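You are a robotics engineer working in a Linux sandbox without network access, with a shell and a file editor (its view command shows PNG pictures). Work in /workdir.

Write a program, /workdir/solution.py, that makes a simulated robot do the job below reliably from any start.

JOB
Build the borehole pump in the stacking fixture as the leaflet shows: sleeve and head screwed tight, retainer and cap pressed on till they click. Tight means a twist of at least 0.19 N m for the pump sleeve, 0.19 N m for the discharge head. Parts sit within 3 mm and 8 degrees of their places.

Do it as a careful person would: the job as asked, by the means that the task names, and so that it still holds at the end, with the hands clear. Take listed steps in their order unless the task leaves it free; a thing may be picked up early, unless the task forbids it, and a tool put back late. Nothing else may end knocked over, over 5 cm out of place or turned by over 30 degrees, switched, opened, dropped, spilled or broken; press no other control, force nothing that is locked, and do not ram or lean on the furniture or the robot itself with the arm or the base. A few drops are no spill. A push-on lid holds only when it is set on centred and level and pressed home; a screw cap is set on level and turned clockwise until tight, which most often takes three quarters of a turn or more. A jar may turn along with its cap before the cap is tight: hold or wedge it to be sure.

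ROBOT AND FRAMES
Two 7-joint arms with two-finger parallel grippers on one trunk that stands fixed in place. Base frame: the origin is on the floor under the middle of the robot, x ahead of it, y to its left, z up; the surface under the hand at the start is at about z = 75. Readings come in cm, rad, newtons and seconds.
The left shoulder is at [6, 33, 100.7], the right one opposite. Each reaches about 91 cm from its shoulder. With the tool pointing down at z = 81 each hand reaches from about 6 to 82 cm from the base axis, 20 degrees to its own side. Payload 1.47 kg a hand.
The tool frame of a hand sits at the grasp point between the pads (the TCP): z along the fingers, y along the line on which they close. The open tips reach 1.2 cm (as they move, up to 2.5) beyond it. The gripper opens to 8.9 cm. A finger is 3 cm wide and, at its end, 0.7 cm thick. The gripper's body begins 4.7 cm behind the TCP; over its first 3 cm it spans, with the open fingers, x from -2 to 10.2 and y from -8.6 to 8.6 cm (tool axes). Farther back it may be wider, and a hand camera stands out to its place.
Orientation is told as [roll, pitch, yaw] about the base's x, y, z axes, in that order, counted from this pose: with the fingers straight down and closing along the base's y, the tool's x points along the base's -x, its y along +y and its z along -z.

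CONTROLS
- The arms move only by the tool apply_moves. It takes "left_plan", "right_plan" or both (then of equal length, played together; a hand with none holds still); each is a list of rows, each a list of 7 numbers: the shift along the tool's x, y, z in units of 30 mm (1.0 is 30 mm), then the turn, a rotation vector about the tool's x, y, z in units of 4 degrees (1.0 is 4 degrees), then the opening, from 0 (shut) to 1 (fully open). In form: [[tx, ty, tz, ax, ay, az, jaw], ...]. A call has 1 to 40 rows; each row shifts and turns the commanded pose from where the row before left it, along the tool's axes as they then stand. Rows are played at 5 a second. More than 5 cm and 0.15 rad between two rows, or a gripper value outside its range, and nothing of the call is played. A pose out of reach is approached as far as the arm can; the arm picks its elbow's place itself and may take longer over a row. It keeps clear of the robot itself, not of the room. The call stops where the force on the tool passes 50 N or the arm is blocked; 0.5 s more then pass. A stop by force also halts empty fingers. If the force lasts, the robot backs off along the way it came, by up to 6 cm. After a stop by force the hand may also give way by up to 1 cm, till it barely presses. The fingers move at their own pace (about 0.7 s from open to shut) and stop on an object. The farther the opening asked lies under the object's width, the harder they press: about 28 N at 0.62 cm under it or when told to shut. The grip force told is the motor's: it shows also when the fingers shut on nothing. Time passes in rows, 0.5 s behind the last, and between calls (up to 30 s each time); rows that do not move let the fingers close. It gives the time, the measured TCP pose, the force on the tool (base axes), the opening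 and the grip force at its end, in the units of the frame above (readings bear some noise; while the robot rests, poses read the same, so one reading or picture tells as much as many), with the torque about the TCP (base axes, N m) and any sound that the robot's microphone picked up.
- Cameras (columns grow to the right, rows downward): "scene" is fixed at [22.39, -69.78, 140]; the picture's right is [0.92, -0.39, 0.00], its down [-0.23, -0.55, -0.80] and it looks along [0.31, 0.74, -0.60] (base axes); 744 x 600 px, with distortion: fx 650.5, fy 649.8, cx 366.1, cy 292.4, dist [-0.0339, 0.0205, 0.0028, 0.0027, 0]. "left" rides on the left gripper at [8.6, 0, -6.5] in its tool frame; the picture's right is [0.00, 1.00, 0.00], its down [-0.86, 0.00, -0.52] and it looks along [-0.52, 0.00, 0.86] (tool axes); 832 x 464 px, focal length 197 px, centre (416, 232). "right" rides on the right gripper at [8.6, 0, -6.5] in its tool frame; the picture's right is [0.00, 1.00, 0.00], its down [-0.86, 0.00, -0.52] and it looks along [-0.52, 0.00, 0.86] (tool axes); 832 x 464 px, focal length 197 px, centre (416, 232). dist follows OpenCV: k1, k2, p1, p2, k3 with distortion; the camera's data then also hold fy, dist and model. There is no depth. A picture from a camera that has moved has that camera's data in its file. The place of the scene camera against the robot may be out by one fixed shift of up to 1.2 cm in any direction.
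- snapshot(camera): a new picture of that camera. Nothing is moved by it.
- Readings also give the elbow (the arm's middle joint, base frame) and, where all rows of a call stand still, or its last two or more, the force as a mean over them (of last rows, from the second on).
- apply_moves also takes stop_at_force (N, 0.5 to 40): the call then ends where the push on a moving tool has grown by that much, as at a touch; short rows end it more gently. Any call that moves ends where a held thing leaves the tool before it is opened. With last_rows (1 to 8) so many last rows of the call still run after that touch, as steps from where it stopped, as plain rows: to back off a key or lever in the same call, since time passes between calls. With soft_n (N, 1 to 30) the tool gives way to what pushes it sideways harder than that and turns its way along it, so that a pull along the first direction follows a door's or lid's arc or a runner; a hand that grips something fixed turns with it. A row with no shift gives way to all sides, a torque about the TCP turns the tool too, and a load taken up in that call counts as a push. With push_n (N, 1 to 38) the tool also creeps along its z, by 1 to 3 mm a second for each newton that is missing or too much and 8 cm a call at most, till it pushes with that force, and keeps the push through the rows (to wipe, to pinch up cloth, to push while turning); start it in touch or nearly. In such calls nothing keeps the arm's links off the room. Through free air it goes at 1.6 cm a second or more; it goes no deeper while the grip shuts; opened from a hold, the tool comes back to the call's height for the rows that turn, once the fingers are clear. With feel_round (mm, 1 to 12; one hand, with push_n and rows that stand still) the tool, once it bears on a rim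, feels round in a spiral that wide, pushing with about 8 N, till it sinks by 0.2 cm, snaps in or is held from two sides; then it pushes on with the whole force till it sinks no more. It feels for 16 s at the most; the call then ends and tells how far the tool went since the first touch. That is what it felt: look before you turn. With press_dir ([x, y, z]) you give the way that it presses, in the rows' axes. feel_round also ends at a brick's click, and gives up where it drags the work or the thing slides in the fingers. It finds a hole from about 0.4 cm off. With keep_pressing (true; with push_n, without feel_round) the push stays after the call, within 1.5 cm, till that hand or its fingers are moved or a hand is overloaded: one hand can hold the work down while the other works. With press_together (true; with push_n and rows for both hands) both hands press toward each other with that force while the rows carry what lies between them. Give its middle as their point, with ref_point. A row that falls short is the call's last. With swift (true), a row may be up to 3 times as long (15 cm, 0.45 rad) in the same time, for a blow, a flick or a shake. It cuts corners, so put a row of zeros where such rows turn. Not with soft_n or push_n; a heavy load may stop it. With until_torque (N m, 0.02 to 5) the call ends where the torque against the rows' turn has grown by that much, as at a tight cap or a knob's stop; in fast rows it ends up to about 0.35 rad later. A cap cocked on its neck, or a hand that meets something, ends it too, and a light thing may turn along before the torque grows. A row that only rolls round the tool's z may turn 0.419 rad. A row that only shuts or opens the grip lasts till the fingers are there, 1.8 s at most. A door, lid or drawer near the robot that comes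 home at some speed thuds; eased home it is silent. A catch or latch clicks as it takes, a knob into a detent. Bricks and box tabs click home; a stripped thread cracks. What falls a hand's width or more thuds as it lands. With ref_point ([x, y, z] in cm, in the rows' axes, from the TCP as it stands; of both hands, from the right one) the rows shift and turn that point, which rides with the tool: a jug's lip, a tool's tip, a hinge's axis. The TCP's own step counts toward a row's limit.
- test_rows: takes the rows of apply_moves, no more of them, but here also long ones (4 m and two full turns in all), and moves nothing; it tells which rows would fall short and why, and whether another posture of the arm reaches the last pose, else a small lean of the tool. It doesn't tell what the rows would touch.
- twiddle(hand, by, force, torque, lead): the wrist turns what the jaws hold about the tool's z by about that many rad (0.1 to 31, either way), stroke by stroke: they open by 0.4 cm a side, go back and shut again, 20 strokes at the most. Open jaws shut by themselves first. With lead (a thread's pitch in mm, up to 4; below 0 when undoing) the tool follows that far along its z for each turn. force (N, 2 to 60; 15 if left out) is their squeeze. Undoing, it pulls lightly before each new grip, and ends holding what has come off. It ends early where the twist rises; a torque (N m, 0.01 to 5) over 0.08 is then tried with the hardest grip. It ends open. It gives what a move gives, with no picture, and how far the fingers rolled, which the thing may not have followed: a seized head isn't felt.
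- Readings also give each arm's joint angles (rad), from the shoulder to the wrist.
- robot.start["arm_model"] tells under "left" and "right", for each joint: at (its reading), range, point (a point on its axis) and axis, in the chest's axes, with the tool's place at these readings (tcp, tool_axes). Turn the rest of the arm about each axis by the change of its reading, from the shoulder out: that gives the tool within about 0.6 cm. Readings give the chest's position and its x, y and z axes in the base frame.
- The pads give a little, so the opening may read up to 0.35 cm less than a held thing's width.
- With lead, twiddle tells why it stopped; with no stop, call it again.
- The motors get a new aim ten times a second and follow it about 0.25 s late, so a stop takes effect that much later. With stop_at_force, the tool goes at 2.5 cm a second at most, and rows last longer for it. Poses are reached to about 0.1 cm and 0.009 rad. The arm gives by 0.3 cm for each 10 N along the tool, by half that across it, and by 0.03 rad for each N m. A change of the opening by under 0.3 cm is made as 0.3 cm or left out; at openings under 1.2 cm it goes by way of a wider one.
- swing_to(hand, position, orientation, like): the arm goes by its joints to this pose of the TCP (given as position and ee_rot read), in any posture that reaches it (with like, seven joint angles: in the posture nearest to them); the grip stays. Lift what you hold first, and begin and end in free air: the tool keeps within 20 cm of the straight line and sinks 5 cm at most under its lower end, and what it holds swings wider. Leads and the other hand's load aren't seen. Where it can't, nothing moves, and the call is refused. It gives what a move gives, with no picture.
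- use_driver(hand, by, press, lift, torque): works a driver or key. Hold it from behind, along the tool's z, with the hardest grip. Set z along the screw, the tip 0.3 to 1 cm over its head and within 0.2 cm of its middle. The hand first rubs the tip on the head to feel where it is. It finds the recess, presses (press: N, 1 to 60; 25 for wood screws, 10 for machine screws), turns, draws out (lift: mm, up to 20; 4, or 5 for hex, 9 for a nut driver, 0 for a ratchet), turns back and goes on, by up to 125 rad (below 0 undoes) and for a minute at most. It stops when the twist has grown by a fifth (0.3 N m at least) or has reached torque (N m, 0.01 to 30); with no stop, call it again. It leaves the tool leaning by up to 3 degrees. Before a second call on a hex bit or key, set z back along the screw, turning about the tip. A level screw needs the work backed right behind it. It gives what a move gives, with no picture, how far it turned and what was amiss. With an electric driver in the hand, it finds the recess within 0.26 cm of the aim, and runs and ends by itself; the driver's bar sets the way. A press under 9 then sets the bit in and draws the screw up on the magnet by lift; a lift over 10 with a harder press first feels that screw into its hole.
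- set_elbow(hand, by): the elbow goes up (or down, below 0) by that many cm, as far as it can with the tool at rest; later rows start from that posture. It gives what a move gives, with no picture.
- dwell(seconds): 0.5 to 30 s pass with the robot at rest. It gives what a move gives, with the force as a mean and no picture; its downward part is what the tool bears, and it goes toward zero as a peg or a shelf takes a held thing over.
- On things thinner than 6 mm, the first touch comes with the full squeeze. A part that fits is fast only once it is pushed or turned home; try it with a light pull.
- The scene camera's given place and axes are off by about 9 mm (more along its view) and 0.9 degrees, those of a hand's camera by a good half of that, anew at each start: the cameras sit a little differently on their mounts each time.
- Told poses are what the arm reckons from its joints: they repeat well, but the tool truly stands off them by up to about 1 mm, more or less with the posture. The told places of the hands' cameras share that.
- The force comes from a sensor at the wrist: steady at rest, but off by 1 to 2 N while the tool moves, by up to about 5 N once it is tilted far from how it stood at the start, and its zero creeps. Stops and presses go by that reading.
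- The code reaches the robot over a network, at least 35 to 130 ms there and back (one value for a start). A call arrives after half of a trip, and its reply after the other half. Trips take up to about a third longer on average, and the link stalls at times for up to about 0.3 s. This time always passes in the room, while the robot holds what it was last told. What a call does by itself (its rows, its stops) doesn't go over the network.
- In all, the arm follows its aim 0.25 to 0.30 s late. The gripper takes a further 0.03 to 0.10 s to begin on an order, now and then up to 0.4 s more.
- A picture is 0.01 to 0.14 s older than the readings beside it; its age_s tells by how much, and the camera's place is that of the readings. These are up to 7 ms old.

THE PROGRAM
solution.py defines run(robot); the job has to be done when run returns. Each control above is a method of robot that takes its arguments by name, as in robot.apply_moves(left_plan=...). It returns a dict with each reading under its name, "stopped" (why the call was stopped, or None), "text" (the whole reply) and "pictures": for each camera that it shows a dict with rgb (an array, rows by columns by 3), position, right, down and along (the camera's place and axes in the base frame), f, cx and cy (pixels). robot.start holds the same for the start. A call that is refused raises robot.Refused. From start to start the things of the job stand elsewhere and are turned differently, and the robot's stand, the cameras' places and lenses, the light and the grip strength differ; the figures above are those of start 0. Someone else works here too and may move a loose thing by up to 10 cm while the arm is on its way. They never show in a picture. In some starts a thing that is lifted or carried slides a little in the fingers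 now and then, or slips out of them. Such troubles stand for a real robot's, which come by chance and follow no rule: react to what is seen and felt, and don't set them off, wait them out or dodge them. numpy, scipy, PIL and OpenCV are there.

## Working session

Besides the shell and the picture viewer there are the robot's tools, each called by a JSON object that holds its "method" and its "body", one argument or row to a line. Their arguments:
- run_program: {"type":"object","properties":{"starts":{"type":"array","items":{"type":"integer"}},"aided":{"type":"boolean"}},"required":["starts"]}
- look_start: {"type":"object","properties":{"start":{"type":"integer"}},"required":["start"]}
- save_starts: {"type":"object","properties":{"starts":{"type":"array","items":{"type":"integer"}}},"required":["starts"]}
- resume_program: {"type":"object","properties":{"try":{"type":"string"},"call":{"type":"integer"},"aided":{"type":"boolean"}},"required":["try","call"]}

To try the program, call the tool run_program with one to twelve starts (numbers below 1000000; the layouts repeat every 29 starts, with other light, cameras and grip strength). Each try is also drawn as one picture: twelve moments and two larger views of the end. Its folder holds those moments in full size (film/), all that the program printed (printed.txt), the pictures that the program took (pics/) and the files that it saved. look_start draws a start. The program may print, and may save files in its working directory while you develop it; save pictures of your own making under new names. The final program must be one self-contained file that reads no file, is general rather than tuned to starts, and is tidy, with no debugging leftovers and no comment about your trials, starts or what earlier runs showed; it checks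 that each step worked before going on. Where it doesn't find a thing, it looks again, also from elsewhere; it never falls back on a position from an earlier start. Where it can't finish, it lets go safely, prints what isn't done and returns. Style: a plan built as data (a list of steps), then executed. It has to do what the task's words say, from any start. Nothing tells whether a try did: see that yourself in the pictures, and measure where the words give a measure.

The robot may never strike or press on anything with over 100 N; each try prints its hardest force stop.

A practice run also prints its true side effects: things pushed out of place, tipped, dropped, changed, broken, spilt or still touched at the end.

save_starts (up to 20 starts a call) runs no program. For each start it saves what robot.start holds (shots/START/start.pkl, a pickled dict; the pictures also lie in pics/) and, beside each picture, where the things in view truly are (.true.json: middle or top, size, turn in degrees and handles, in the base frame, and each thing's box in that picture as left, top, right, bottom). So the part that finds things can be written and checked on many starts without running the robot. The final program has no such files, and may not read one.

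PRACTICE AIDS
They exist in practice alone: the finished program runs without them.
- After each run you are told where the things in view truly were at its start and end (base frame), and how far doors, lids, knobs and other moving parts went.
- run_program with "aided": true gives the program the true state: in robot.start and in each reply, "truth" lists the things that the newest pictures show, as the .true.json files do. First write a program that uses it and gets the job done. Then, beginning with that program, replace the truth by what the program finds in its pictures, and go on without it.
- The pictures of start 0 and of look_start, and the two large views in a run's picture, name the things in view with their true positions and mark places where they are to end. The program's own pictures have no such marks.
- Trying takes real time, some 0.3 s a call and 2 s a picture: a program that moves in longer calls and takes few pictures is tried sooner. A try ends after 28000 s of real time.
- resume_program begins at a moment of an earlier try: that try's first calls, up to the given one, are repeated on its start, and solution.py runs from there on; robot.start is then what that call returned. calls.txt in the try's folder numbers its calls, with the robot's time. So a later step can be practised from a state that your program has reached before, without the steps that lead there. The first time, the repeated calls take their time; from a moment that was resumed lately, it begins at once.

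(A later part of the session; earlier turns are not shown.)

```bash
cd /workdir; cat > dev/lg.sh <<'E'
#!/bin/bash
# lg.sh run [from-call] [to-call]: the log without routine lines
awk -v a=${2:-0} -v b=${3:-99999} '{n=substr($1,2)+0} n>=a && n<=b' /workdir/runs/$1/log.txt | grep -v "touch F" | sed 's/ tilt \[0.0, 0.0\]//; s/  */ /g' | cut -c1-${W:-210}
E
chmod +x dev/lg.sh; dev/lg.sh 010_start26 | grep -v "fit .* r[47] \|r14\|closed\|bore_an" | sed -n 6,200p
```

```text
[27 75s] choose left housing [58.2, 39.9, 75.0] spin 195 lean 0.00
[29 81s] foot_angle 21.0 clarity 1.46
[38 94s] fit housing r3 sup 0.92 at [54.68, 0.54, 79.03] d [-0.04, 0.1, 0.04] tilt [0.3, 0.0]
[38 94s] mouth-axis [0.02, 0.02, 2.14] joints [0.2, 0.6, 0.5, 1.7, -0.3, 0.9, 0.7]
[42 100s] lowered to 1.95 off axis [-0.04, -0.02] F [-1.0, 0.4, -3.1] gap 5.56
[46 105s] lowered to 2.03 off axis [-0.08, 0.02] F [-1.1, 0.4, -3.0] gap 5.56
[51 110s] lowered to 2.00 off axis [-0.02, 0.02] F [-1.4, 0.0, -3.4] gap 5.56
[55 115s] lowered to 2.11 off axis [-0.11, 0.01] F [-1.0, 0.6, -3.1] gap 5.56
[60 120s] lowered to 2.11 off axis [-0.02, -0.02] F [-0.6, 0.3, -3.0] gap 5.56
[65 126s] lowered to 2.08 off axis [0.05, -0.06] F [-0.7, 0.1, -3.1] gap 5.56
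[69 131s] lowered to 1.89 off axis [-0.05, 0.03] F [-0.7, -0.5, -4.0] gap 5.56
[73 135s] lowered to 1.93 off axis [-0.07, 0.01] F [-1.0, 0.6, -3.1] gap 5.56
[77 139s] lowered to 2.06 off axis [0.04, -0.08] F [-0.5, 0.9, -3.3] gap 5.56
[81 144s] lowered to 2.20 off axis [0.07, 0.01] F [0.6, -0.1, -2.1] gap 5.56
[86 150s] lowered to 2.10 off axis [-0.07, 0.01] F [-0.5, 0.2, -2.7] gap 5.56
[91 156s] lowered to 2.20 off axis [-0.04, 0.0] F [-0.3, -0.7, -2.4] gap 5.56
[96 162s] lowered to 2.18 off axis [-0.07, -0.03] F [-0.1, 0.4, -3.4] gap 5.56
[101 168s] lowered to 2.22 off axis [0.11, -0.07] F [0.1, 0.2, -2.3] gap 5.56
[106 174s] lowered to 2.18 off axis [0.12, -0.04] F [0.2, -0.5, -2.0] gap 5.56
[111 180s] lowered to 2.21 off axis [0.29, -0.04] F [0.3, 0.0, -2.5] gap 5.56
[116 186s] lowered to 2.05 off axis [0.0, 0.11] F [-0.4, -0.4, -3.5] gap 5.56
[121 191s] lowered to 1.92 off axis [-0.1, 0.02] F [-0.2, -2.5, -2.5] gap 5.56
[125 199s] lowered to 1.02 off axis [-0.08, 0.02] F [1.6, -0.7, -1.6] gap 5.56
[128 202s] fit housing r5 sup 0.84 at [57.95, 0.13, 76.07] d [0.01, 0.0, 0.05] tilt [0.4, 0.0]
[128 202s] BUILT housing at [-0.07, 0.02, 1.07]
[128 202s] choose left shaft [68.7, 12.1, 75.6] spin 165 lean 0.00
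[137 214s] fit shaft r3 sup 0.78 at [55.08, 1.97, 83.21] d [-0.05, 0.13, 0.02] tilt [0.3, -0.1]
[137 214s] mouth-axis [-0.03, 0.04, 6.6] joints [0.2, 0.4, 0.4, 1.6, -0.2, 1.2, 0.2]
[142 224s] lowered to 4.02 off axis [-0.04, -0.03] F [0.1, 0.2, 0.1] gap 1.00
[145 227s] fit shaft r5 sup 0.68 at [58.17, 0.08, 78.97] d [0.18, -0.0, -0.05] tilt [-0.6, 0.1]
[145 227s] BUILT shaft at [0.14, -0.03, 3.97]
[145 227s] choose left impeller [44.8, 36.7, 75.0] spin 225 lean -0.52
[154 243s] fit impeller r3 sup 0.89 at [57.15, 3.49, 94.39] d [0.06, 0.13, -0.0] tilt [0.1, -0.1]
[154 243s] mouth-axis [-0.04, -0.08, 17.8] joints [0.6, 0.2, -0.2, 1.9, 0.6, 0.8, -1.3]
[159 257s] lowered to 6.64 off axis [0.07, 0.01] F [-0.2, -0.2, 0.3] gap 1.56
[162 261s] fit impeller r5 sup 0.91 at [58.01, 0.14, 81.49] d [-0.09, 0.02, -0.16] tilt [0.2, -0.2]
[162 261s] BUILT impeller at [-0.01, 0.03, 6.49]
[162 261s] choose left diffuser [37.1, 18.6, 75.0] spin 105 lean -0.52
[171 275s] fit diffuser r3 sup 0.86 at [56.47, 3.13, 94.31] d [0.04, 0.07, -0.11] tilt [0.1, -0.2]
[171 275s] mouth-axis [-0.12, 0.05, 17.8] joints [0.6, 0.1, -0.1, 2.0, 0.5, 0.6, -1.0]
[177 290s] lowered to 6.48 off axis [0.03, 0.06] F [-1.7, 0.2, 5.0] gap 4.75
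[180 294s] fit diffuser r5 sup 0.97 at [58.04, 0.24, 81.13] d [-0.02, 0.07, -0.35] tilt [0.2, 0.0]
[180 294s] BUILT diffuser at [0.01, 0.13, 6.13]
[180 294s] choose left impeller [59.3, 20.3, 75.0] spin 210 lean -0.52
[189 309s] fit impeller r3 sup 0.61 at [54.73, -0.7, 94.43] d [-0.03, 0.05, -0.01] tilt [0.7, 0.4]
[189 309s] mouth-axis [0.0, 0.0, 17.8] joints [1.1, 0.2, -0.4, 1.9, -0.5, 0.8, 1.3]
[195 324s] lowered to 8.98 off axis [-0.01, -0.15] F [-0.9, 0.6, 6.4] gap 1.56
[198 327s] fit impeller r5 sup 0.90 at [58.02, 0.1, 84.05] d [0.0, 0.14, 0.08] tilt [0.3, 0.2]
[198 327s] BUILT impeller at [-0.01, -0.01, 9.05]
[198 327s] choose right diffuser [63.7, -40.0, 75.0] spin 210 lean -0.52
[208 346s] <apply_moves> stopped in row 4 (right hand): the held thing left the tool F [0.2, 0.1, -0.4] T [0.02, 0.0, -0.03]
[208 346s] PRINT the diffuser slipped out of the fingers
[211 350s] search ['diffuser'] -> [('diffuser', [43.9, -28.4]), ('diffuser', [43.1, -45.3]), ('diffuser', [64.0, -39.9])]
[211 350s] choose right diffuser [64.0, -39.9, 75.0] spin 210 lean -0.52
[220 364s] fit diffuser r3 sup 0.85 at [56.27, -2.89, 94.42] d [0.03, 0.05, -0.04] tilt [-0.4, -0.4]
[220 364s] mouth-axis [0.0, 0.0, 17.8] joints [-0.3, 0.1, 0.8, 2.1, 0.3, 0.6, -0.8]
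[224 377s] lowered to 8.99 off axis [0.07, -0.04] F [0.0, 0.2, 0.5] gap 4.75
[227 380s] fit diffuser r5 sup 0.83 at [57.97, 0.12, 83.89] d [-0.08, 0.01, -0.1] tilt [-0.1, -0.7]
[227 380s] BUILT diffuser at [-0.01, -0.03, 8.89]
[227 380s] choose right impeller [68.1, -3.5, 75.0] spin 210 lean 0.00
[236 393s] fit impeller r3 sup 0.84 at [55.14, -2.1, 94.56] d [0.05, 0.04, 0.03] tilt [-0.0, -0.1]
[236 393s] mouth-axis [-0.03, -0.01, 17.8] joints [0.1, 0.4, 0.5, 1.5, -0.2, 1.3, 0.1]
[241 406s] lowered to 11.42 off axis [0.07, 0.08] F [-0.2, 0.0, 0.9] gap 1.60
[244 409s] fit impeller r5 sup 0.91 at [58.05, 0.19, 86.51] d [-0.01, -0.05, 0.09] tilt [0.0, 0.1]
[244 409s] BUILT impeller at [0.07, 0.04, 11.51]
[244 409s] choose right diffuser [43.1, -45.3, 75.0] spin 165 lean 0.00
[253 424s] fit diffuser r3 sup 0.86 at [54.85, -1.81, 94.31] d [-0.02, 0.03, 0.01] tilt [0.8, 0.8]
[253 424s] mouth-axis [0.01, -0.01, 17.8] joints [0.2, 0.4, 0.5, 1.6, -0.2, 1.2, 0.2]
[258 437s] lowered to 11.48 off axis [-0.07, -0.05] F [-0.3, 0.5, 0.5] gap 4.75
[261 440s] fit diffuser r5 sup 0.65 at [57.96, 0.12, 86.48] d [0.04, 0.02, -0.01] tilt [-0.2, 0.1]
[261 440s] BUILT diffuser at [-0.03, -0.03, 11.48]
[261 440s] choose right impeller [43.1, -1.8, 75.0] spin 225 lean 0.00
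[270 452s] fit impeller r3 sup 0.80 at [56.11, -3.04, 94.44] d [0.05, 0.06, 0.1] tilt [0.1, 0.1]
[270 452s] mouth-axis [-0.01, -0.01, 17.8] joints [0.1, 0.4, 0.5, 1.5, -0.2, 1.3, -0.3]
[274 463s] lowered to 13.84 off axis [0.06, 0.03] F [-0.6, 0.4, 5.3] gap 1.60
[277 466s] fit impeller r5 sup 0.90 at [58.03, 0.13, 88.89] d [-0.01, -0.05, 0.05] tilt [-0.1, 0.1]
[277 466s] BUILT impeller at [0.05, -0.02, 13.89]
[277 466s] choose right diffuser [43.9, -28.4, 75.0] spin 180 lean 0.00
[283 476s] PRINT the fingers met something on their way down to the diffuser
[283 476s] choose right diffuser [43.9, -28.5, 75.0] spin 180 lean 0.00
[285 477s] search ['diffuser'] -> [('diffuser', [44.7, -35.0])]
[285 477s] PRINT the diffuser has been moved
[285 477s] choose right diffuser [44.7, -35.0, 75.0] spin 180 lean 0.00
[294 490s] fit diffuser r3 sup 0.93 at [55.02, -1.39, 94.2] d [-0.03, 0.02, -0.0] tilt [1.0, 0.7]
[294 490s] mouth-axis [0.06, -0.03, 17.8] joints [0.2, 0.4, 0.5, 1.5, -0.2, 1.3, 0.2]
[298 501s] lowered to 13.85 off axis [0.11, 0.03] F [-0.2, 0.6, 0.3] gap 4.75
[301 504s] fit diffuser r5 sup 0.57 at [58.04, 0.17, 88.78] d [-0.06, -0.02, -0.07] tilt [0.2, -0.9]
[301 504s] BUILT diffuser at [0.05, 0.01, 13.78]
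[301 504s] choose left bearing [48.8, 8.4, 75.0] spin 165 lean 0.00
[311 522s] fit bearing r3 sup 0.86 at [55.16, 2.01, 94.4] d [0.05, 0.05, 0.02] tilt [-0.4, -0.0]
[311 522s] mouth-axis [-0.04, 0.02, 17.81] joints [0.1, 0.4, 0.6, 1.5, -0.3, 1.3, 0.2]
[315 530s] lowered to 16.23 off axis [-0.02, -0.02] F [-0.3, -0.5, 0.5] gap 4.80
[318 533s] fit bearing r5 sup 0.88 at [58.03, 0.08, 91.24] d [0.02, -0.0, 0.02] tilt [-0.5, 0.4]
[318 533s] BUILT bearing at [0.01, -0.02, 16.24]
[318 533s] choose None
[318 533s] choose left sleeve [48.8, -19.1, 77.7] spin 180 lean 0.79
[327 550s] fit sleeve r3 sup 0.74 at [51.08, 20.3, 77.51] d [0.01, 0.05, 0.05] tilt [0.2, -0.1]
[331 557s] lowered to 0.06 off axis [-6.95, 20.11] F [0.1, -0.3, -3.1] gap 5.44
[333 560s] choose left sleeve [51.1, 20.2, 75.0] spin 165 lean 0.00
[342 572s] fit sleeve r3 sup 0.94 at [55.05, 2.01, 94.03] d [0.06, 0.1, -0.02] tilt [0.3, -0.3]
[342 572s] mouth-axis [0.0, 0.0, 17.51] joints [0.3, 0.4, 0.3, 1.3, -0.1, 1.5, 0.1]
[347 586s] lowered to 6.17 off axis [0.06, 0.03] F [0.4, 0.0, -1.7] gap 5.40
[348 656s] <twiddle> fingers rolled: 17.977 | strokes: 8 | stopped: the twist at the wrist rose to the torque asked for F [-0.1, 0.1, 0.3] T [0.01, -0.01, 0.01]
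[351 659s] fit sleeve r5 sup 0.81 at [57.78, 0.01, 80.68] d [-0.48, 0.07, -0.14] tilt [0.6, 0.2]
[351 659s] BUILT sleeve at [-0.25, -0.1, 5.68]
[351 659s] choose right head [55.5, -20.8, 75.0] spin 195 lean 0.00
[361 678s] fit head r3 sup 0.81 at [55.04, -1.28, 95.6] d [-0.03, 0.09, -0.02] tilt [-0.3, 0.2]
[361 678s] mouth-axis [-0.07, -0.0, 18.79] joints [0.2, 0.4, 0.4, 1.4, -0.2, 1.4, 0.2]
[365 685s] lowered to 17.95 off axis [-0.05, -0.01] F [-0.2, 0.1, -2.3] gap 3.96
[366 750s] <twiddle> fingers rolled: 18.5 | strokes: 7 F [-0.3, 0.0, -0.4] T [0.01, -0.04, 0.0]
[369 752s] fit head r5 sup 0.87 at [57.93, 0.17, 92.54] d [-0.15, -0.13, -0.05] tilt [-0.5, -0.4]
[369 752s] BUILT head at [-0.05, 0.02, 17.54]
[369 752s] choose right poppet [42.1, -9.5, 75.0] spin 210 lean 0.00
[378 768s] fit poppet r3 sup 0.69 at [54.98, -1.56, 99.01] d [0.0, 0.0, 0.01] tilt [-0.3, -0.2]
[378 768s] mouth-axis [-0.03, 0.0, 22.29] joints [0.6, 0.4, -0.0, 1.3, 0.0, 1.4, 0.0]
[381 774s] lowered to 21.60 off axis [-0.09, 0.01] F [-0.8, -0.3, 0.5] gap 1.20
[384 778s] lowered to 21.70 off axis [0.03, 0.01] F [-0.3, 0.2, 0.3] gap 1.20
[389 783s] lowered to 21.66 off axis [-0.0, 0.11] F [-0.9, -0.3, 0.3] gap 1.20
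[394 789s] lowered to 21.64 off axis [-0.01, 0.12] F [-1.0, -0.4, 0.4] gap 1.20
[399 794s] lowered to 21.58 off axis [-0.14, 0.06] F [-0.9, -0.4, 0.3] gap 1.20
[404 800s] lowered to 21.58 off axis [-0.04, -0.11] F [-0.7, -0.1, -0.3] gap 1.20
[409 806s] lowered to 21.63 off axis [0.01, -0.08] F [-1.0, -0.6, 0.3] gap 1.20
[413 811s] lowered to 21.65 off axis [0.22, 0.04] F [-1.3, -0.4, -0.1] gap 1.20
[418 817s] lowered to 21.84 off axis [0.08, 0.13] F [-1.2, -0.4, -1.1] gap 1.20
[422 822s] lowered to 21.59 off axis [-0.06, 0.23] F [-0.6, -0.5, 1.0] gap 1.20
[427 827s] lowered to 21.59 off axis [-0.09, 0.11] F [-0.7, -0.2, 0.3] gap 1.20
[432 833s] lowered to 21.58 off axis [-0.2, 0.01] F [-0.2, 0.2, 0.4] gap 1.20
[437 840s] lowered to 19.61 off axis [-0.2, -0.12] F [-0.6, -0.2, 0.4] gap 1.20
[440 843s] fit poppet r5 sup 0.85 at [57.86, 0.07, 94.58] d [0.08, 0.05, -0.03] tilt [-0.4, -0.3]
[440 843s] BUILT poppet at [-0.12, -0.08, 19.58]
[440 843s] choose right retainer [56.4, -13.0, 75.0] spin 195 lean 0.00
[449 857s] fit retainer r3 sup 0.91 at [54.93, -1.59, 99.54] d [-0.1, -0.02, -0.07] tilt [0.6, 0.4]
[449 857s] mouth-axis [0.02, 0.03, 22.95] joints [0.5, 0.4, 0.0, 1.4, -0.0, 1.4, 0.0]
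[454 865s] lowered to 21.95 off axis [-0.01, -0.03] F [-1.3, 0.1, 0.7] gap 3.52
[455 872s] <apply_moves> heard: snap F [-2.8, -1.2, 21.5] T [-0.09, 0.03, 0.02]
[455 872s] lowered to 21.74 off axis [0.29, 0.31] F [-2.8, -1.2, 21.5] gap 3.52
[458 875s] fit retainer r5 sup 0.88 at [57.97, 0.13, 96.85] d [-0.31, -0.33, 0.1] tilt [0.1, -0.0]
[458 875s] BUILT retainer at [-0.02, -0.02, 21.85]
[458 875s] choose right cap [63.6, -22.5, 75.0] spin 195 lean 0.00
[467 890s] fit cap r3 sup 0.84 at [54.83, -1.6, 100.16] d [-0.11, -0.01, 0.01] tilt [0.3, 0.2]
[467 890s] mouth-axis [0.03, 0.01, 23.53] joints [0.6, 0.4, 0.0, 1.4, -0.0, 1.4, 0.0]
[470 896s] lowered to 23.31 off axis [-0.03, 0.06] F [-0.5, 0.4, 0.3] gap 4.28
[475 901s] lowered to 23.38 off axis [0.08, 0.1] F [-0.7, 0.1, 0.2] gap 4.28
[480 907s] lowered to 23.35 off axis [0.1, 0.1] F [-0.8, 0.3, -0.4] gap 4.28
[483 911s] lowered to 23.29 off axis [0.01, 0.07] F [0.0, 0.1, 0.3] gap 4.28
[487 917s] lowered to 22.89 off axis [-0.02, 0.03] F [-0.9, 0.0, 2.1] gap 4.28
[488 924s] <apply_moves> heard: snap F [-2.5, -1.4, 22.4] T [-0.04, 0.03, -0.05]
[488 924s] lowered to 22.68 off axis [0.11, 0.11] F [-2.5, -1.4, 22.4] gap 4.24
[491 928s] fit cap r5 sup 0.89 at [57.95, 0.12, 97.67] d [-0.15, -0.14, -0.01] tilt [0.2, 0.3]
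[491 928s] BUILT cap at [-0.03, -0.03, 22.67]
[492 932s] cpu 40 s
```

```bash
cd /workdir; ls; ls runs; cat dev/lg.sh; wc -l src/*.py; cat dev/plan_out.txt | cut -c1-200 | head -80
```

```text
build.sh
dev
pics
runs
shots
solution.py
src
start0
view
002_start1
004_start0
005_start0
006_start0
007_start0
007_start27
007_start3
008_start0
008_start1
008_start3
009_start0
009_start26
010_start0
010_start26
#!/bin/bash
# lg.sh run [from-call] [to-call]: the log without routine lines
awk -v a=${2:-0} -v b=${3:-99999} '{n=substr($1,2)+0} n>=a && n<=b' /workdir/runs/$1/log.txt | grep -v "touch F" | sed 's/ tilt \[0.0, 0.0\]//; s/  */ /g' | cut -c1-${W:-210}
   49 src/a_head.py
   99 src/b_view.py
  177 src/c_survey.py
  169 src/d_fit.py
   50 src/d_shapes.py
  108 src/e_parts.py
  247 src/f_motion.py
  106 src/g_bench.py
  505 src/h_job.py
 1510 total
0 houL shaL impL-30 difL-30 impL-30 difR-30 impL difR-15 impR difR beaL sleR-90 sleR heaR popR retR capR  1526 45s
1 sleL-90 houL shaL impL-30 difL-30 impL-30 difR-30 impL difR impR difR beaL sleL heaR popR-15 retL capL  1547 15s
2 sleR45 houL shaL impL-30 difR-30 impL-30 difL-30 impR difR impR difR beaR sleR heaR popR-30 retR capR  1497 17s
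3 houR shaL impL-30 difL-30 impL-30 difR-30 impR difR impR difR beaL sleR45 sleR heaR popR-15 retL capR-30 capR  1647 43s
4 sleR45 houR-15 shaL impL-30 difR-30 impL-30 difR-30 impL difR-15 impL !!! the diffuser cannot be taken hold of  1057 66s
5 sleL45 houL shaL impL-30 difR-30 impL-30 difR-30 impL difL impL difR beaL sleL heaR heaL popL retR-15 retL capR capL  1793 38s
6 sleR-74 houR shaL impL-30 difL-30 impL-30 difR-30 impL difR impL difL beaL sleR heaR popR retR capR  1537 33s
7 sleR-90 houR shaL impL-30 difR-30 impL-30 difL-30 impL difR impL difL beaL-15 sleR heaR popR-15 retR capL  1604 12s
8 houL shaL impL-30 difL-30 impL-30 difR-30 impL difR impR difR beaL-15 sleR45 sleR heaR popR retR capL  1530 11s
9 houL shaL impL-30 difL-30 impL-30 difR-30 impL difL impR difL beaL !!! the sleeve cannot be taken hold of  1060 33s
10 houL-15 shaL impL-30 difL-30 impL-30 difR-30 impR difR impL-30 difR-15 beaL sleR45 sleR heaR popR retR capR  1551 13s
11 houR shaL impL-30 difR-30 impL-30 difR-30 impL difR impR difR beaL sleL45 sleL heaL popR retR capL  1581 10s
12 sleR45 houL shaL impL-30 difL-30 impL-30 difR-30 impL difR impR-43 difR beaL sleR heaR popR retR capR  1524 14s
13 houL shaL impL-30 difR-30 impL-30 difR-30 impL difR impL difR beaL sleR45 sleR heaR popR-15 retR capR !!! there is no free way for the right hand  1484 13s
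14 houL shaL impL-30 difL-30 impL-30 difR-30 impR difR impR difR beaL sleR74 sleR heaR popR retR capR  1479 10s
15 sleL45 houL shaL impL-30 difL-30 impL-30 difR-30 impR difL impL-43 difL beaR sleL heaR-15 heaR popL retR capR  1697 17s
16 sleR45 houR shaL impL-30 difR-30 impR-30 difR-30 impL difR impL difL beaL-15 sleL heaR-15 heaR popR retR capR  1590 14s
17 sleL-74 houL shaL impL-30 difL-30 impL-30 difR-30 impR difR impL difR beaL-15 sleL heaL popR-15 retR retL capL  1594 29s
18 houL shaL impL-30 difL-30 impL-30 difR-30 impL difR impR difR-15 beaL sleR45 sleR heaR popR retR capR  1515 10s
19 houL shaL impL-30 difL-30 impL-30 difR-30 impR difR impL difR beaL sleR45 !!! there is no free way for the right hand  1048 11s
20 sleL-90 houL-15 shaL impL-30 difR-30 impL-30 difR-30 impL difR impL-15 difL beaL sleL heaR popL retL capL  1601 31s
21 sleR45 houR shaL impL-30 difL-30 impL-30 difR-30 impL difR impR difR beaL-15 sleR heaR popR retR capL  1567 11s
22 houL shaL impL-30 difL-30 impL-30 difR-30 impL-15 difR impR difR beaL sleR45 sleR heaR popR retR capL  1541 11s
23 sleR60 houL shaL impL-30 difL-30 impL-30 difR-30 impL difR impL difR-15 beaL sleR heaR popR retR capR  1552 11s
24 houL shaL impL-30 difL-30 impL-30 difR-30 impL difR impL difR beaL sleR-90 sleR heaR popR retR capR  1557 10s
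25 houR shaL impL-30 difL-30 impL-30 difL-30 impL-15 difR impR difR-30 beaL sleR45 sleL heaR popR retR capR  1593 12s
26 houL shaL impL-30 difL-30 impL-30 difR-30 impR difR impR difR beaL sleL45 sleL heaR popR retR capR  1460 10s
27 houL shaL impL-30 difL-30 impL-30 difL-30 impL difL impR-30 difR-15 beaL sleR60 sleR sleR !!! the sleeve cannot be taken hold of  1227 24s
28 houL shaL impL-30 difR-30 impL-30 difR-30 impL difR impR difR-15 beaL sleR45 sleR heaR popR retR capL  1589 11s
```

```bash
cd /workdir; cat src/h_job.py
```

```text
# ---------------------------------------------------------------- the plan

@dataclass(frozen=True)
class Step:
    """One step of the leaflet. Heights are those of the part's foot over the bench."""
    kind: str
    onto: str           # the part that it is lined up with
    entry: float        # where it first meets that part
    seat: float         # where it ends
    finish: str = "rest"
    keyed: bool = False
    leans: tuple = (0.0, -0.26, -0.52, -0.75, 0.26, 0.52)
    slack: float = 0.3  # how far over its seat it may stand before it is finished


STAGE_FLOOR, STAGE_HEIGHT, SHAFT_TIP = 6.6, 2.4, 17.8
PAST_SHAFT = (-0.52, -0.65, 0.52, -0.78)    # leans that let the bare shaft pass beside the gripper
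UPRIGHT_ONLY = (0.0,)
TIPPING = (0.79, 1.05, -1.05, 0.52, -1.3, 1.3, -1.57, 1.57)    # leans that stand a lying part up


def stage(number):
    seat = STAGE_FLOOR + number * STAGE_HEIGHT
    leans = PAST_SHAFT if number < 2 else Step.leans
    return [Step("impeller", "shaft", SHAFT_TIP, seat, keyed=True, leans=leans),
            Step("diffuser", "shaft", SHAFT_TIP, seat, leans=leans)]


PLAN = [
    Step("housing", "fixture", 2.2, 1.0, keyed=True),
    Step("shaft", "housing", 6.6, 4.0),
    *stage(0), *stage(1), *stage(2), *stage(3),
    Step("bearing", "shaft", SHAFT_TIP, 16.2),
    Step("sleeve", "bearing", 17.5, 5.5, "screw", leans=UPRIGHT_ONLY, slack=1.7),
    Step("head", "sleeve", 18.9, 17.35, "screw", leans=UPRIGHT_ONLY, slack=1.7),
    Step("poppet", "head", 22.35, 19.4, slack=1.2),
    Step("retainer", "head", 23.0, 21.75, "click", leans=UPRIGHT_ONLY, slack=0.9),
    Step("cap", "retainer", 23.55, 22.4, "click", leans=UPRIGHT_ONLY, slack=0.9),
]


# ---------------------------------------------------------------- doing the job

CAMERA = np.array([8.6, 0.0, -6.5])
SIXTH = np.pi / 3
SPINS = np.radians(np.arange(0, 360, 15))


def offsets(radius, count):
    return [np.r_[point[:2], 0] for point in ring(radius, 0, count)]


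def twists(*degrees):
    return [np.array([0, 0, np.radians(sign * angle)]) for angle in degrees for sign in (1, -1)]


# Small changes (x, y, spin) with which a part that does not go in is tried again.
PLAIN_TRIES = offsets(0.1, 6) + offsets(0.2, 8) + offsets(0.33, 10)
KEYED_TRIES = twists(5, 10) + offsets(0.1, 4) + twists(15, 21, 27) + offsets(0.2, 6)


class Job:
    def __init__(self, robot):
        self.robot = robot
        self.hands = [Hand(robot, name) for name in ("left", "right")]
        self.active = None
        self.bench = None
        self.axis = {}           # the fixture's middle as each arm reckons it
        self.key_angle = 0.0     # heading of a flat of the hexagon that the next keyed part has to match

    # ---- moving about

    def obstacles(self, hand, without=None):
        other = self.hands[hand is self.hands[0]]
        corners = np.vstack([box_corners(*box.T) for box in hand_boxes(other.gap)])
        return np.vstack([self.bench.obstacles(without), other.at + corners @ other.at_rot.T])

    def room(self, pos, rot, boxes, obstacles):
        """The least clearance at a pose and on the way straight up from it."""
        return min(clearance(pos + rise * UP, rot, boxes, obstacles) for rise in (0, 2, 4, 7, 10))

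    def travel(self, hand, pos, rot):
        front = max(self.bench.fixture.pos[0] - 12, 38.0)
        hubs = [np.array([front, y, 0]) for y in (self.bench.fixture.pos[1], pos[1], hand.pos[1])]
        stations = hand.route(pos, rot, self.obstacles(hand), hubs)
        stopped = hand.play(hand.path(stations) + stations[-1:])
        if stopped:
            raise Setback("the %s hand was stopped on its way: %s" % (hand.name, stopped))

    def park(self, hand):
        pos = np.array([max(32.0, self.bench.fixture.pos[0] - 16), hand.chain.side * 52.0, BENCH_Z + 28])
        self.travel(hand, pos, attitude(hand.chain.bearing(pos) + np.pi))
        hand.raise_elbow()

    def use(self, hand):
        if self.active not in (None, hand):
            self.park(self.active)
        self.active = hand

    def look(self, hand):
        view, other = hand.view_of(self.robot.snapshot(camera=hand.name)), self.hands[hand is self.hands[0]]
        view.screens = [other.at + box_corners(*box.T) @ other.at_rot.T for box in hand_boxes(other.gap)]
        return view

    def vantage(self, hand, target, distance, elevation, lean, turns):
        """A free pose from which the camera has a clear sight of the target, or None."""
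        obstacles, boxes = self.obstacles(hand), hand.boxes()
        for twist in turns:
            yaw = hand.chain.bearing(target) + twist
            rot, sight = attitude(yaw, lean), np.sin(elevation) * UP - np.cos(elevation) * heading(yaw)
            pos = target + distance * sight - rot @ CAMERA
            along = (obstacles - target) @ sight
            hiding = (along > 4.5) & (along < distance) & (obstacles[:, 2] > BENCH_Z + 1.5) \
                & (np.linalg.norm(np.cross(obstacles - target, sight), axis=1) < 1.5)
            if not hiding.any() and self.room(pos, rot, boxes, obstacles) > 1.0 and hand.reaches(pos, rot, obstacles):
                return pos, rot
        return None

    # ---- finding things

    def overview(self, hand, ahead, aside):
        """A picture from high over a place of the bench, given against the fixture."""
        eye = self.bench.fixture.pos + [ahead, aside, 37.0]
        yaws = (np.pi * (1 + hand.chain.side / 2), np.pi) if abs(aside) > 15 else (np.pi, np.pi * (1 + hand.chain.side / 2))
        for rot in [attitude(yaw, lean) for lean in (-0.3, -0.55) for yaw in yaws]:
            pos = eye - rot @ CAMERA
            if hand.reaches(pos, rot, self.bench.fixed) and clearance(pos, rot, hand.boxes(), self.bench.fixed) > 2:
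                self.use(hand)
                self.travel(hand, pos, rot)
                return [self.look(hand)]
        return []

    def missing(self):
        kinds = [step.kind for step in PLAN]
        for part in self.bench.built + self.bench.loose + [hand.load for hand in self.hands if hand.load]:
            kinds.remove(part.kind)
        return kinds

    def survey(self):
        """Finds the leaflet, the fixture and the parts, and the errors of the cameras' mounts."""
        views = [hand.view_of(self.robot.start) for hand in self.hands]
        leaflet, _ = find_leaflet(views)
        spot = Finder(views, (30, -25), (80, 35), [leaflet.corners()]).find("fixture")[0][0]
        self.bench = Bench(leaflet, Part("fixture", spot))
        seen = {hand: [view] for hand, view in zip(self.hands, views)}
        for hand in self.hands:
            hand.unwind()
        self.active = self.hands[1]
        for hand in self.hands:
            for ahead, aside in ((0, 32), (-3, 8)):
                seen[hand] += self.overview(hand, ahead, hand.chain.side * aside)
            self.axis[hand] = calibrate(hand.mount, self.bench.fixture, seen[hand])[0].pos
        self.bench = Bench(leaflet, Part("fixture", np.mean(list(self.axis.values()), 0)))
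        self.bench.search([view for hand in self.hands for view in seen[hand][1:]], self.missing())
        for hand in self.hands[::-1]:
            self.calibrate(hand, seen[hand][1:])

    def calibrate(self, hand, views):
        self.use(hand)
        fixture, near = Part("fixture", self.axis[hand]), np.radians([0, 15, -15, 30, -30, 45, -45])
        for twist, elevation, lean in ((np.pi, 1.3, -0.2), (1.7, 0.9, 0.0), (4.6, 0.8, 0.3)):
            for distance in (16, 20, 24, 28):
                pose = self.vantage(hand, fixture.pos + 2 * UP, distance, elevation, lean, twist + near)
                if pose:
                    self.travel(hand, *pose)
                    views = views + [self.look(hand)]
                    break
        fixture = calibrate(hand.mount, fixture, views)[0]
        self.axis[hand], self.key_angle = fixture.pos, rotvec_of(fixture.rot)[2]

    def seek(self, kind):
        """The loose parts of a kind; where none is known, it looks for them from several places."""
        views = []
        for ahead, aside in ((-3, 8), (0, 32), (-3, -8), (0, -32), (12, -34), (12, 34), (-12, 44), (-12, -44)):
            if not self.bench.parts(kind):
                views += self.overview(self.hands[aside < 0], ahead, aside)
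                self.bench.search(views[-1:], self.missing())
        if not self.bench.parts(kind):
            self.bench.search(views, [kind], least=1.0)
        if not self.bench.parts(kind):
            raise Trouble("the %s is not to be seen" % kind)
        return self.bench.parts(kind)

    # ---- choosing how to hold a part

    def pose_for(self, load, foot, spin):
        """The tool's pose that holds its load upright with the foot at a place."""
        rot = turn(spin * UP) @ load.rot.T
        return foot - rot @ load.pos, rot

    def placing(self, hand, load, foot, rise, spins):
        """The best spin with which the hand can lower its load onto a place from this height, or None."""
        around, stack = self.bench.surroundings(), self.bench.stack()
        fingers = hand_boxes(KINDS[load.kind].width + 2)
        in_fixture = np.linalg.norm((foot - self.bench.fixture.pos)[:2]) < 2
        poses = {spin: self.pose_for(load, foot, spin) for spin in spins}
        for margin in (1.2, 0.4):
            for spin in sorted(spins, key=lambda s: abs(hand.chain.twist(*poses[s]) - np.pi)):
                pos, rot = poses[spin]
                if self.room(pos, rot, fingers, around) > margin and lowest(pos, rot, HAND_BODY) > BENCH_Z + margin \
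                        and self.room(pos, rot, HAND_BODY if in_fixture else fingers, stack) > margin / 4 \
                        and all(hand.reaches(pos + up * UP, rot, around) for up in (0, rise)):
                    return spin
        return None

    def choose(self, parts, leans, serves):
        """The best hand, part, spin and lean for a grasp that serves its purpose, or None."""
        options, verdicts = [], {}
        for part in parts:
            for rank, lean in enumerate(leans):
                for spin in SPINS if part.upright else (0.0, np.pi):
                    pos, rot = part.grasp(spin, lean)
                    if rot[2, 2] > -0.2 or lowest(pos, rot, HAND_BODY) < BENCH_Z + 1:
                        continue
                    for hand in self.hands:
                        across = max(0.0, hand.chain.side * (self.bench.fixture.pos[1] - pos[1]))
                        cost = 2 * rank + across / 6 + abs(hand.chain.twist(pos, rot) - np.pi) + (hand is not self.active)
                        options.append((cost, hand, part, spin, lean, pos, rot))
        options.sort(key=lambda option: option[0])
        obstacles = {part: self.bench.obstacles(part) for part in parts}
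        for margin in (1.2, 0.6, 0.2):
            for _, hand, part, spin, lean, pos, rot in options:
                if self.room(pos, rot, hand_boxes(KINDS[part.kind].width + 2), obstacles[part]) < margin \
                        or not all(hand.reaches(pos + up * UP, rot, obstacles[part]) for up in (0, 8)):
                    continue
                if (hand, lean) not in verdicts:
                    verdicts[hand, lean] = serves(hand, Part(part.kind, (part.pos - pos) @ rot, rot.T @ part.rot))
                if verdicts[hand, lean]:
                    return hand, part, spin, lean
        return None

    def free_spot(self, hand, load):
        """A clear place on the bench where the hand can stand its load, with the spin for it, or None."""
        middle, obstacles = self.bench.fixture.pos, self.bench.obstacles()
        spots = middle + box_corners(np.arange(-17, 6, 2.0), np.arange(-44, 45, 2.0), [0])
        low = obstacles[obstacles[:, 2] < BENCH_Z + 22][::2, :2]
        rooms = np.array([np.linalg.norm(low - spot[:2], axis=1).min() for spot in spots])
        costs = np.linalg.norm(spots - middle - [-6, hand.chain.side * 20, 0], axis=1) - 4 * np.minimum(rooms, 11)
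        for index in np.argsort(costs)[:25]:
            if rooms[index] > KINDS[load.kind].radius + 2:
                spin = self.placing(hand, load, spots[index], 8, SPINS)
                if spin is not None:
                    return spots[index], spin
        return None

    # ---- picking up and setting down

    def foot_key(self, hand, part):
        """Turns the housing's frame so that x faces a flat of its foot."""
        turns = np.pi + np.radians([0, 20, -20, 40, -40, 60, -60, 80, -80, 100, -100, 120, -120])
        pose = self.vantage(hand, part.pos + 0.6 * UP, 20, 0.52, 0.45, turns) \
            or self.vantage(hand, part.pos + 0.6 * UP, 27, 0.6, 0.35, turns)
        if pose is None:
            return 0.0
        self.travel(hand, *pose)
        view = self.look(hand)
        self.confirm(part, view)
        return foot_angle(part, [view])[0]

    def confirm(self, part, view, reach=7):
        """Sets a loose part to where this view shows it."""
        self.bench.refresh(view)
        if part not in self.bench.loose:
            raise Setback("the %s has been moved" % part.kind)
        fitted, support = self.bench.sight(part, [view], reach=reach)
        if support < 0.4:
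            self.bench.loose.remove(part)
            self.bench.search([view], self.missing(), part.pos)
            raise Setback("the %s is not where it was seen" % part.kind)
        part.pos, part.rot = fitted.pos, fitted.rot

    def pick(self, hand, part, spin, lean):
        size = KINDS[part.kind]
        self.use(hand)
        key = self.foot_key(hand, part) if part.kind == "housing" else 0.0
        hand.opening = min(size.width + 2, FULL_GAP)
        pos, rot = part.grasp(spin, lean)
        clear = max(BENCH_Z + 6.5, part.surface()[:, 2].max() + 1.5)
        rise = (clear - lowest(pos, rot, hand_boxes(size.width))) * UP
        self.travel(hand, pos + rise, rot)
        self.confirm(part, self.look(hand))
        pos, rot = part.grasp(spin, lean)
        try:
            if hand.move(pos + rise, rot) or hand.move(pos, step=0.5, rest=1, stop_at_force=8):
                raise Setback("the fingers met something on their way down to the %s" % part.kind)
            view = self.look(hand)
            self.confirm(part, view, 4)
            if part.kind == "impeller":
                key = bore_angle(part, [view])
            self.close(hand, part)
        except Setback:
            hand.grip(size.width + 2)
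            hand.move(hand.pos + rise)
            raise
        if part.kind == "shaft":
            key = yaw_of(hand.at_rot) + np.pi / 2
        self.bench.loose.remove(part)
        hand.hold(part.moved(np.r_[0, 0, 0, key * part.rot[:, 2]]))
        hand.load.pos[1] = 0.0
        hand.move(hand.pos + 3 * UP, step=1.0)

    def close(self, hand, part):
        width = KINDS[part.kind].width
        hand.grip(0)
        if part.kind == "shaft" and width + 0.06 < hand.gap < width + 0.4:
            hand.grip(width + 1)
            hand.move(hand.pos, turn(0.35 * UP) @ hand.rot)
            hand.grip(0)
        if abs(hand.gap - width) > 0.35:
            raise Setback("the fingers did not close on the %s" % part.kind)

    def check_load(self, hand, view):
        """Takes from a view how the part sits in the fingers."""
        held, pivot = hand.held(), hand.at + hand.at_rot[:, 2]
        near = fit(held, [view], (0.12, 0.06, 0.1, 0.004, 0.02, 0.004), 3, axes=hand.at_rot, pivot=pivot)
        far = fit(held, [view], (0.5, 0.06, 0.5, 0.004, 0.15, 0.004), 14, axes=hand.at_rot, pivot=pivot)
        hand.hold(far[0] if far[1] > near[1] + 0.08 else near[0])

    def bring(self, hand, foot, spin):
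        """Moves the held part upright to a place, till the measured pose bears that out."""
        pos, rot = self.pose_for(hand.load, foot, spin)
        hand.move(pos, rot, step=1.0, rest=1)
        for _ in range(2):
            miss = foot - hand.held().pos
            if np.linalg.norm(miss[:2]) < 0.04:
                break
            hand.move(hand.pos + miss, rest=1)

    def lower(self, hand, stations, force=6.0):
        """Lowers the held part through (foot, step) stations till it touches. Returns the foot's height."""
        offset, poses, start = hand.pos - hand.held().pos, [], (hand.pos, hand.rot)
        for foot, step in stations:
            if foot[2] + offset[2] < start[0][2]:
                poses += hand.line(start, (foot + offset, hand.rot), step)
                start = poses[-1]
        hand.play(poses, stop_at_force=force)
        return hand.held().pos[2] - BENCH_Z

    def let_go(self, hand, clear):
        """Opens the fingers and lifts them to a height."""
        hand.load = None
        hand.grip(hand.gap + 1.6)
        hand.move(hand.pos + max(0.5, clear - lowest(hand.pos, hand.rot, hand.boxes())) * UP, step=1.5, rest=1)

    def set_down(self, hand):
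        """Stands the held part on a clear place of the bench."""
        place = self.free_spot(hand, hand.load)
        if place is None:
            raise Trouble("there is no place to stand the %s" % hand.load.kind)
        spot, spin = place
        self.travel(hand, *self.pose_for(hand.load, spot + 2.5 * UP, spin))
        self.check_load(hand, self.look(hand))
        self.bring(hand, spot + 1.0 * UP, spin)
        self.lower(hand, [(spot - 0.8 * UP, 0.12)], 5.0)
        part = Part(hand.load.kind, np.r_[hand.held().pos[:2], BENCH_Z])
        self.let_go(hand, BENCH_Z + KINDS[part.kind].height + 1.5)
        self.bench.loose.append(part)

    def restand(self, parts):
        """Stands one of these parts upright on a clear place. Returns whether there was a way to do it."""
        options, leans = parts, Step.leans
        if not parts[0].upright:
            options, leans = [parts[0]] + [parts[0].reversed()] * (parts[0].kind == "sleeve"), TIPPING
        choice = self.choose(options, leans, lambda hand, load: self.free_spot(hand, load) is not None)
        if choice is None:
            return False
        hand, part, spin, lean = choice
        if part not in parts:
            parts[0].pos, parts[0].rot, part = part.pos, part.rot, parts[0]
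        self.pick(hand, part, spin, lean)
        self.set_down(hand)
        return True

    def make_room(self):
        """Stands the sleeve up early where it lies so near the fixture that the stack would be in the way."""
        for part in self.bench.loose:
            if not part.upright and np.linalg.norm((part.middle - self.bench.fixture.pos)[:2]) < 19:
                self.restand([part])
                return

    def fetch(self, step):
        """Takes up a part so that it can go onto the stack; if need be it first stands it in a better place."""
        foot = self.bench.fixture.pos + step.seat * UP
        rise = step.entry + 2 - step.seat
        for _ in range(3):
            parts = self.seek(step.kind)
            choice = self.choose([part for part in parts if part.upright], step.leans,
                                 lambda hand, load: self.placing(hand, load, foot, rise, SPINS) is not None)
            if choice:
                self.pick(*choice)
                return choice[0]
            if not self.restand(parts):
                break
        raise Trouble("the %s cannot be taken hold of" % step.kind)

    # ---- building

    def sight_target(self, hand, step, view):
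        """Where the axis of the part that takes the held one passes the height of entry."""
        target = self.bench.last(step.onto)
        target = Part(target.kind, np.r_[self.axis[hand][:2], target.pos[2]], target.rot)
        blockers = self.bench.blockers(self.bench.last(step.onto)) + [hand.held()]
        spreads = (0.03, 0.03, 0.03, 0.01, 0.01, 0) if step.onto == "shaft" else (0.2, 0.2, 0.05, 0, 0, 0)
        fitted, support = fit(target, [view], spreads, 4, blockers)
        return (fitted if support > 0.55 else target).world((BENCH_Z + step.entry - target.pos[2]) * UP)

    def line_up(self, hand, step):
        """Brings the held part over the stack. Returns its spin and the place where it is to enter."""
        spins = self.key_angle + SIXTH * np.arange(6) if step.keyed else SPINS
        spin = self.placing(hand, hand.load, self.axis[hand] + step.seat * UP, step.entry + 2 - step.seat, spins)
        if spin is None:
            self.set_down(hand)
            raise Setback("the %s cannot be brought onto the stack as it is held" % step.kind)
        pos, rot = self.pose_for(hand.load, self.axis[hand] + (step.entry + 1.6) * UP, spin)
        obstacles = self.obstacles(hand)
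        asides = [pos + shift * heading(yaw_of(rot)) for shift in (3.5, 2.0)]
        self.travel(hand, next((aside for aside in asides if hand.reaches(aside, rot, obstacles)
                                and self.room(aside, rot, hand.boxes(), obstacles) > 0.8), pos), rot)
        view = self.look(hand)
        self.check_load(hand, view)
        mouth = self.sight_target(hand, step, view)
        hand.move(*self.pose_for(hand.load, mouth + 1.6 * UP, spin), step=1.5)
        self.bring(hand, mouth + 0.5 * UP, spin)
        return spin, mouth

    def insert(self, hand, step):
        """Lowers the held part onto its seat, feeling for the way in where it is held up."""
        spin, mouth = self.line_up(hand, step)
        seat = np.r_[(self.axis[hand] if step.onto == "shaft" else mouth)[:2], BENCH_Z + step.seat]
        narrow = mouth - min(2.2 if step.onto == "shaft" else 0.8, mouth[2] - seat[2]) * UP
        stations = [(narrow, 0.14), (seat + 0.6 * UP, 0.45), (seat - 0.5 * UP, 0.12)]
        height, centre, tries = self.lower(hand, stations), np.zeros(3), None
        while height > step.seat + step.slack:
            if tries is None:
                at_key = step.keyed and abs(height - step.entry + 1.6 * (step.onto == "shaft")) < 0.6
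                tries = iter(KEYED_TRIES if at_key else PLAIN_TRIES)
            change = next(tries, None)
            hand.move(hand.pos + 0.3 * UP)
            if change is None:
                hand.move(hand.pos + (step.entry + 1.5 - height) * UP, step=1.0)
                raise Setback("the %s does not go down to its seat" % step.kind)
            shift = np.r_[(centre + change)[:2], 0]
            self.bring(hand, np.r_[mouth[:2], BENCH_Z + height + 0.3] + shift, spin + (centre + change)[2])
            reached = self.lower(hand, [(foot + shift, pace) for foot, pace in stations])
            if reached < height - 0.2:
                height, centre, tries = reached, centre + change, None
        if step.kind == "shaft" or step.keyed:
            self.key_angle = spin + centre[2]

    def rest(self, hand, step):
        pass

    def screw(self, hand, step):
        hand.note(self.robot.twiddle(hand=hand.name, by=20, force=20, torque=0.3, lead=1.5))
        hand.rest_here()

    def click(self, hand, step):
        self.lower(hand, [(hand.held().pos - 2.0 * UP, 0.06)], 30.0)

    def build(self, step):
        hand = self.active
        if hand.load is not None and (hand.load.kind != step.kind or hand.load.rot[2, 2] > -0.65):
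            self.set_down(hand)
        if hand.load is None:
            self.make_room()
            hand = self.fetch(step)
        self.insert(hand, step)
        getattr(self, step.finish)(hand, step)
        part = Part(step.kind, hand.held().pos)
        self.bench.built.append(part)
        self.let_go(hand, self.bench.top() + 1.5)
        view = self.look(hand)
        fitted, support = fit(part, [view], (0.15, 0.15, 0.2, 0.01, 0.01, 0), 5, self.bench.blockers(part))
        if support > 0.4:
            part.pos = fitted.pos

    def recover(self, hand):
        """Opens the hand after a part has slipped out, and looks where that has got to."""
        lost, hand.lost = hand.lost, None
        hand.grip(KINDS[lost.kind].width + 2)
        hand.move(hand.pos + 6 * UP, step=1.5, rest=4)
        self.bench.search([self.look(hand)], [lost.kind], lost.pos)

    def carry_out(self, step):
        for _ in range(5):
            try:
                return self.build(step)
            except Setback as setback:
                print(setback)
                if self.active.lost is not None:
                    self.recover(self.active)
        raise Trouble("the %s could not be fitted" % step.kind)


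def run(robot):
    job = Job(robot)
    try:
        job.survey()
        for step in PLAN:
            job.carry_out(step)
        job.park(job.active)
    except Trouble as trouble:
        print("Not done:", trouble)
```

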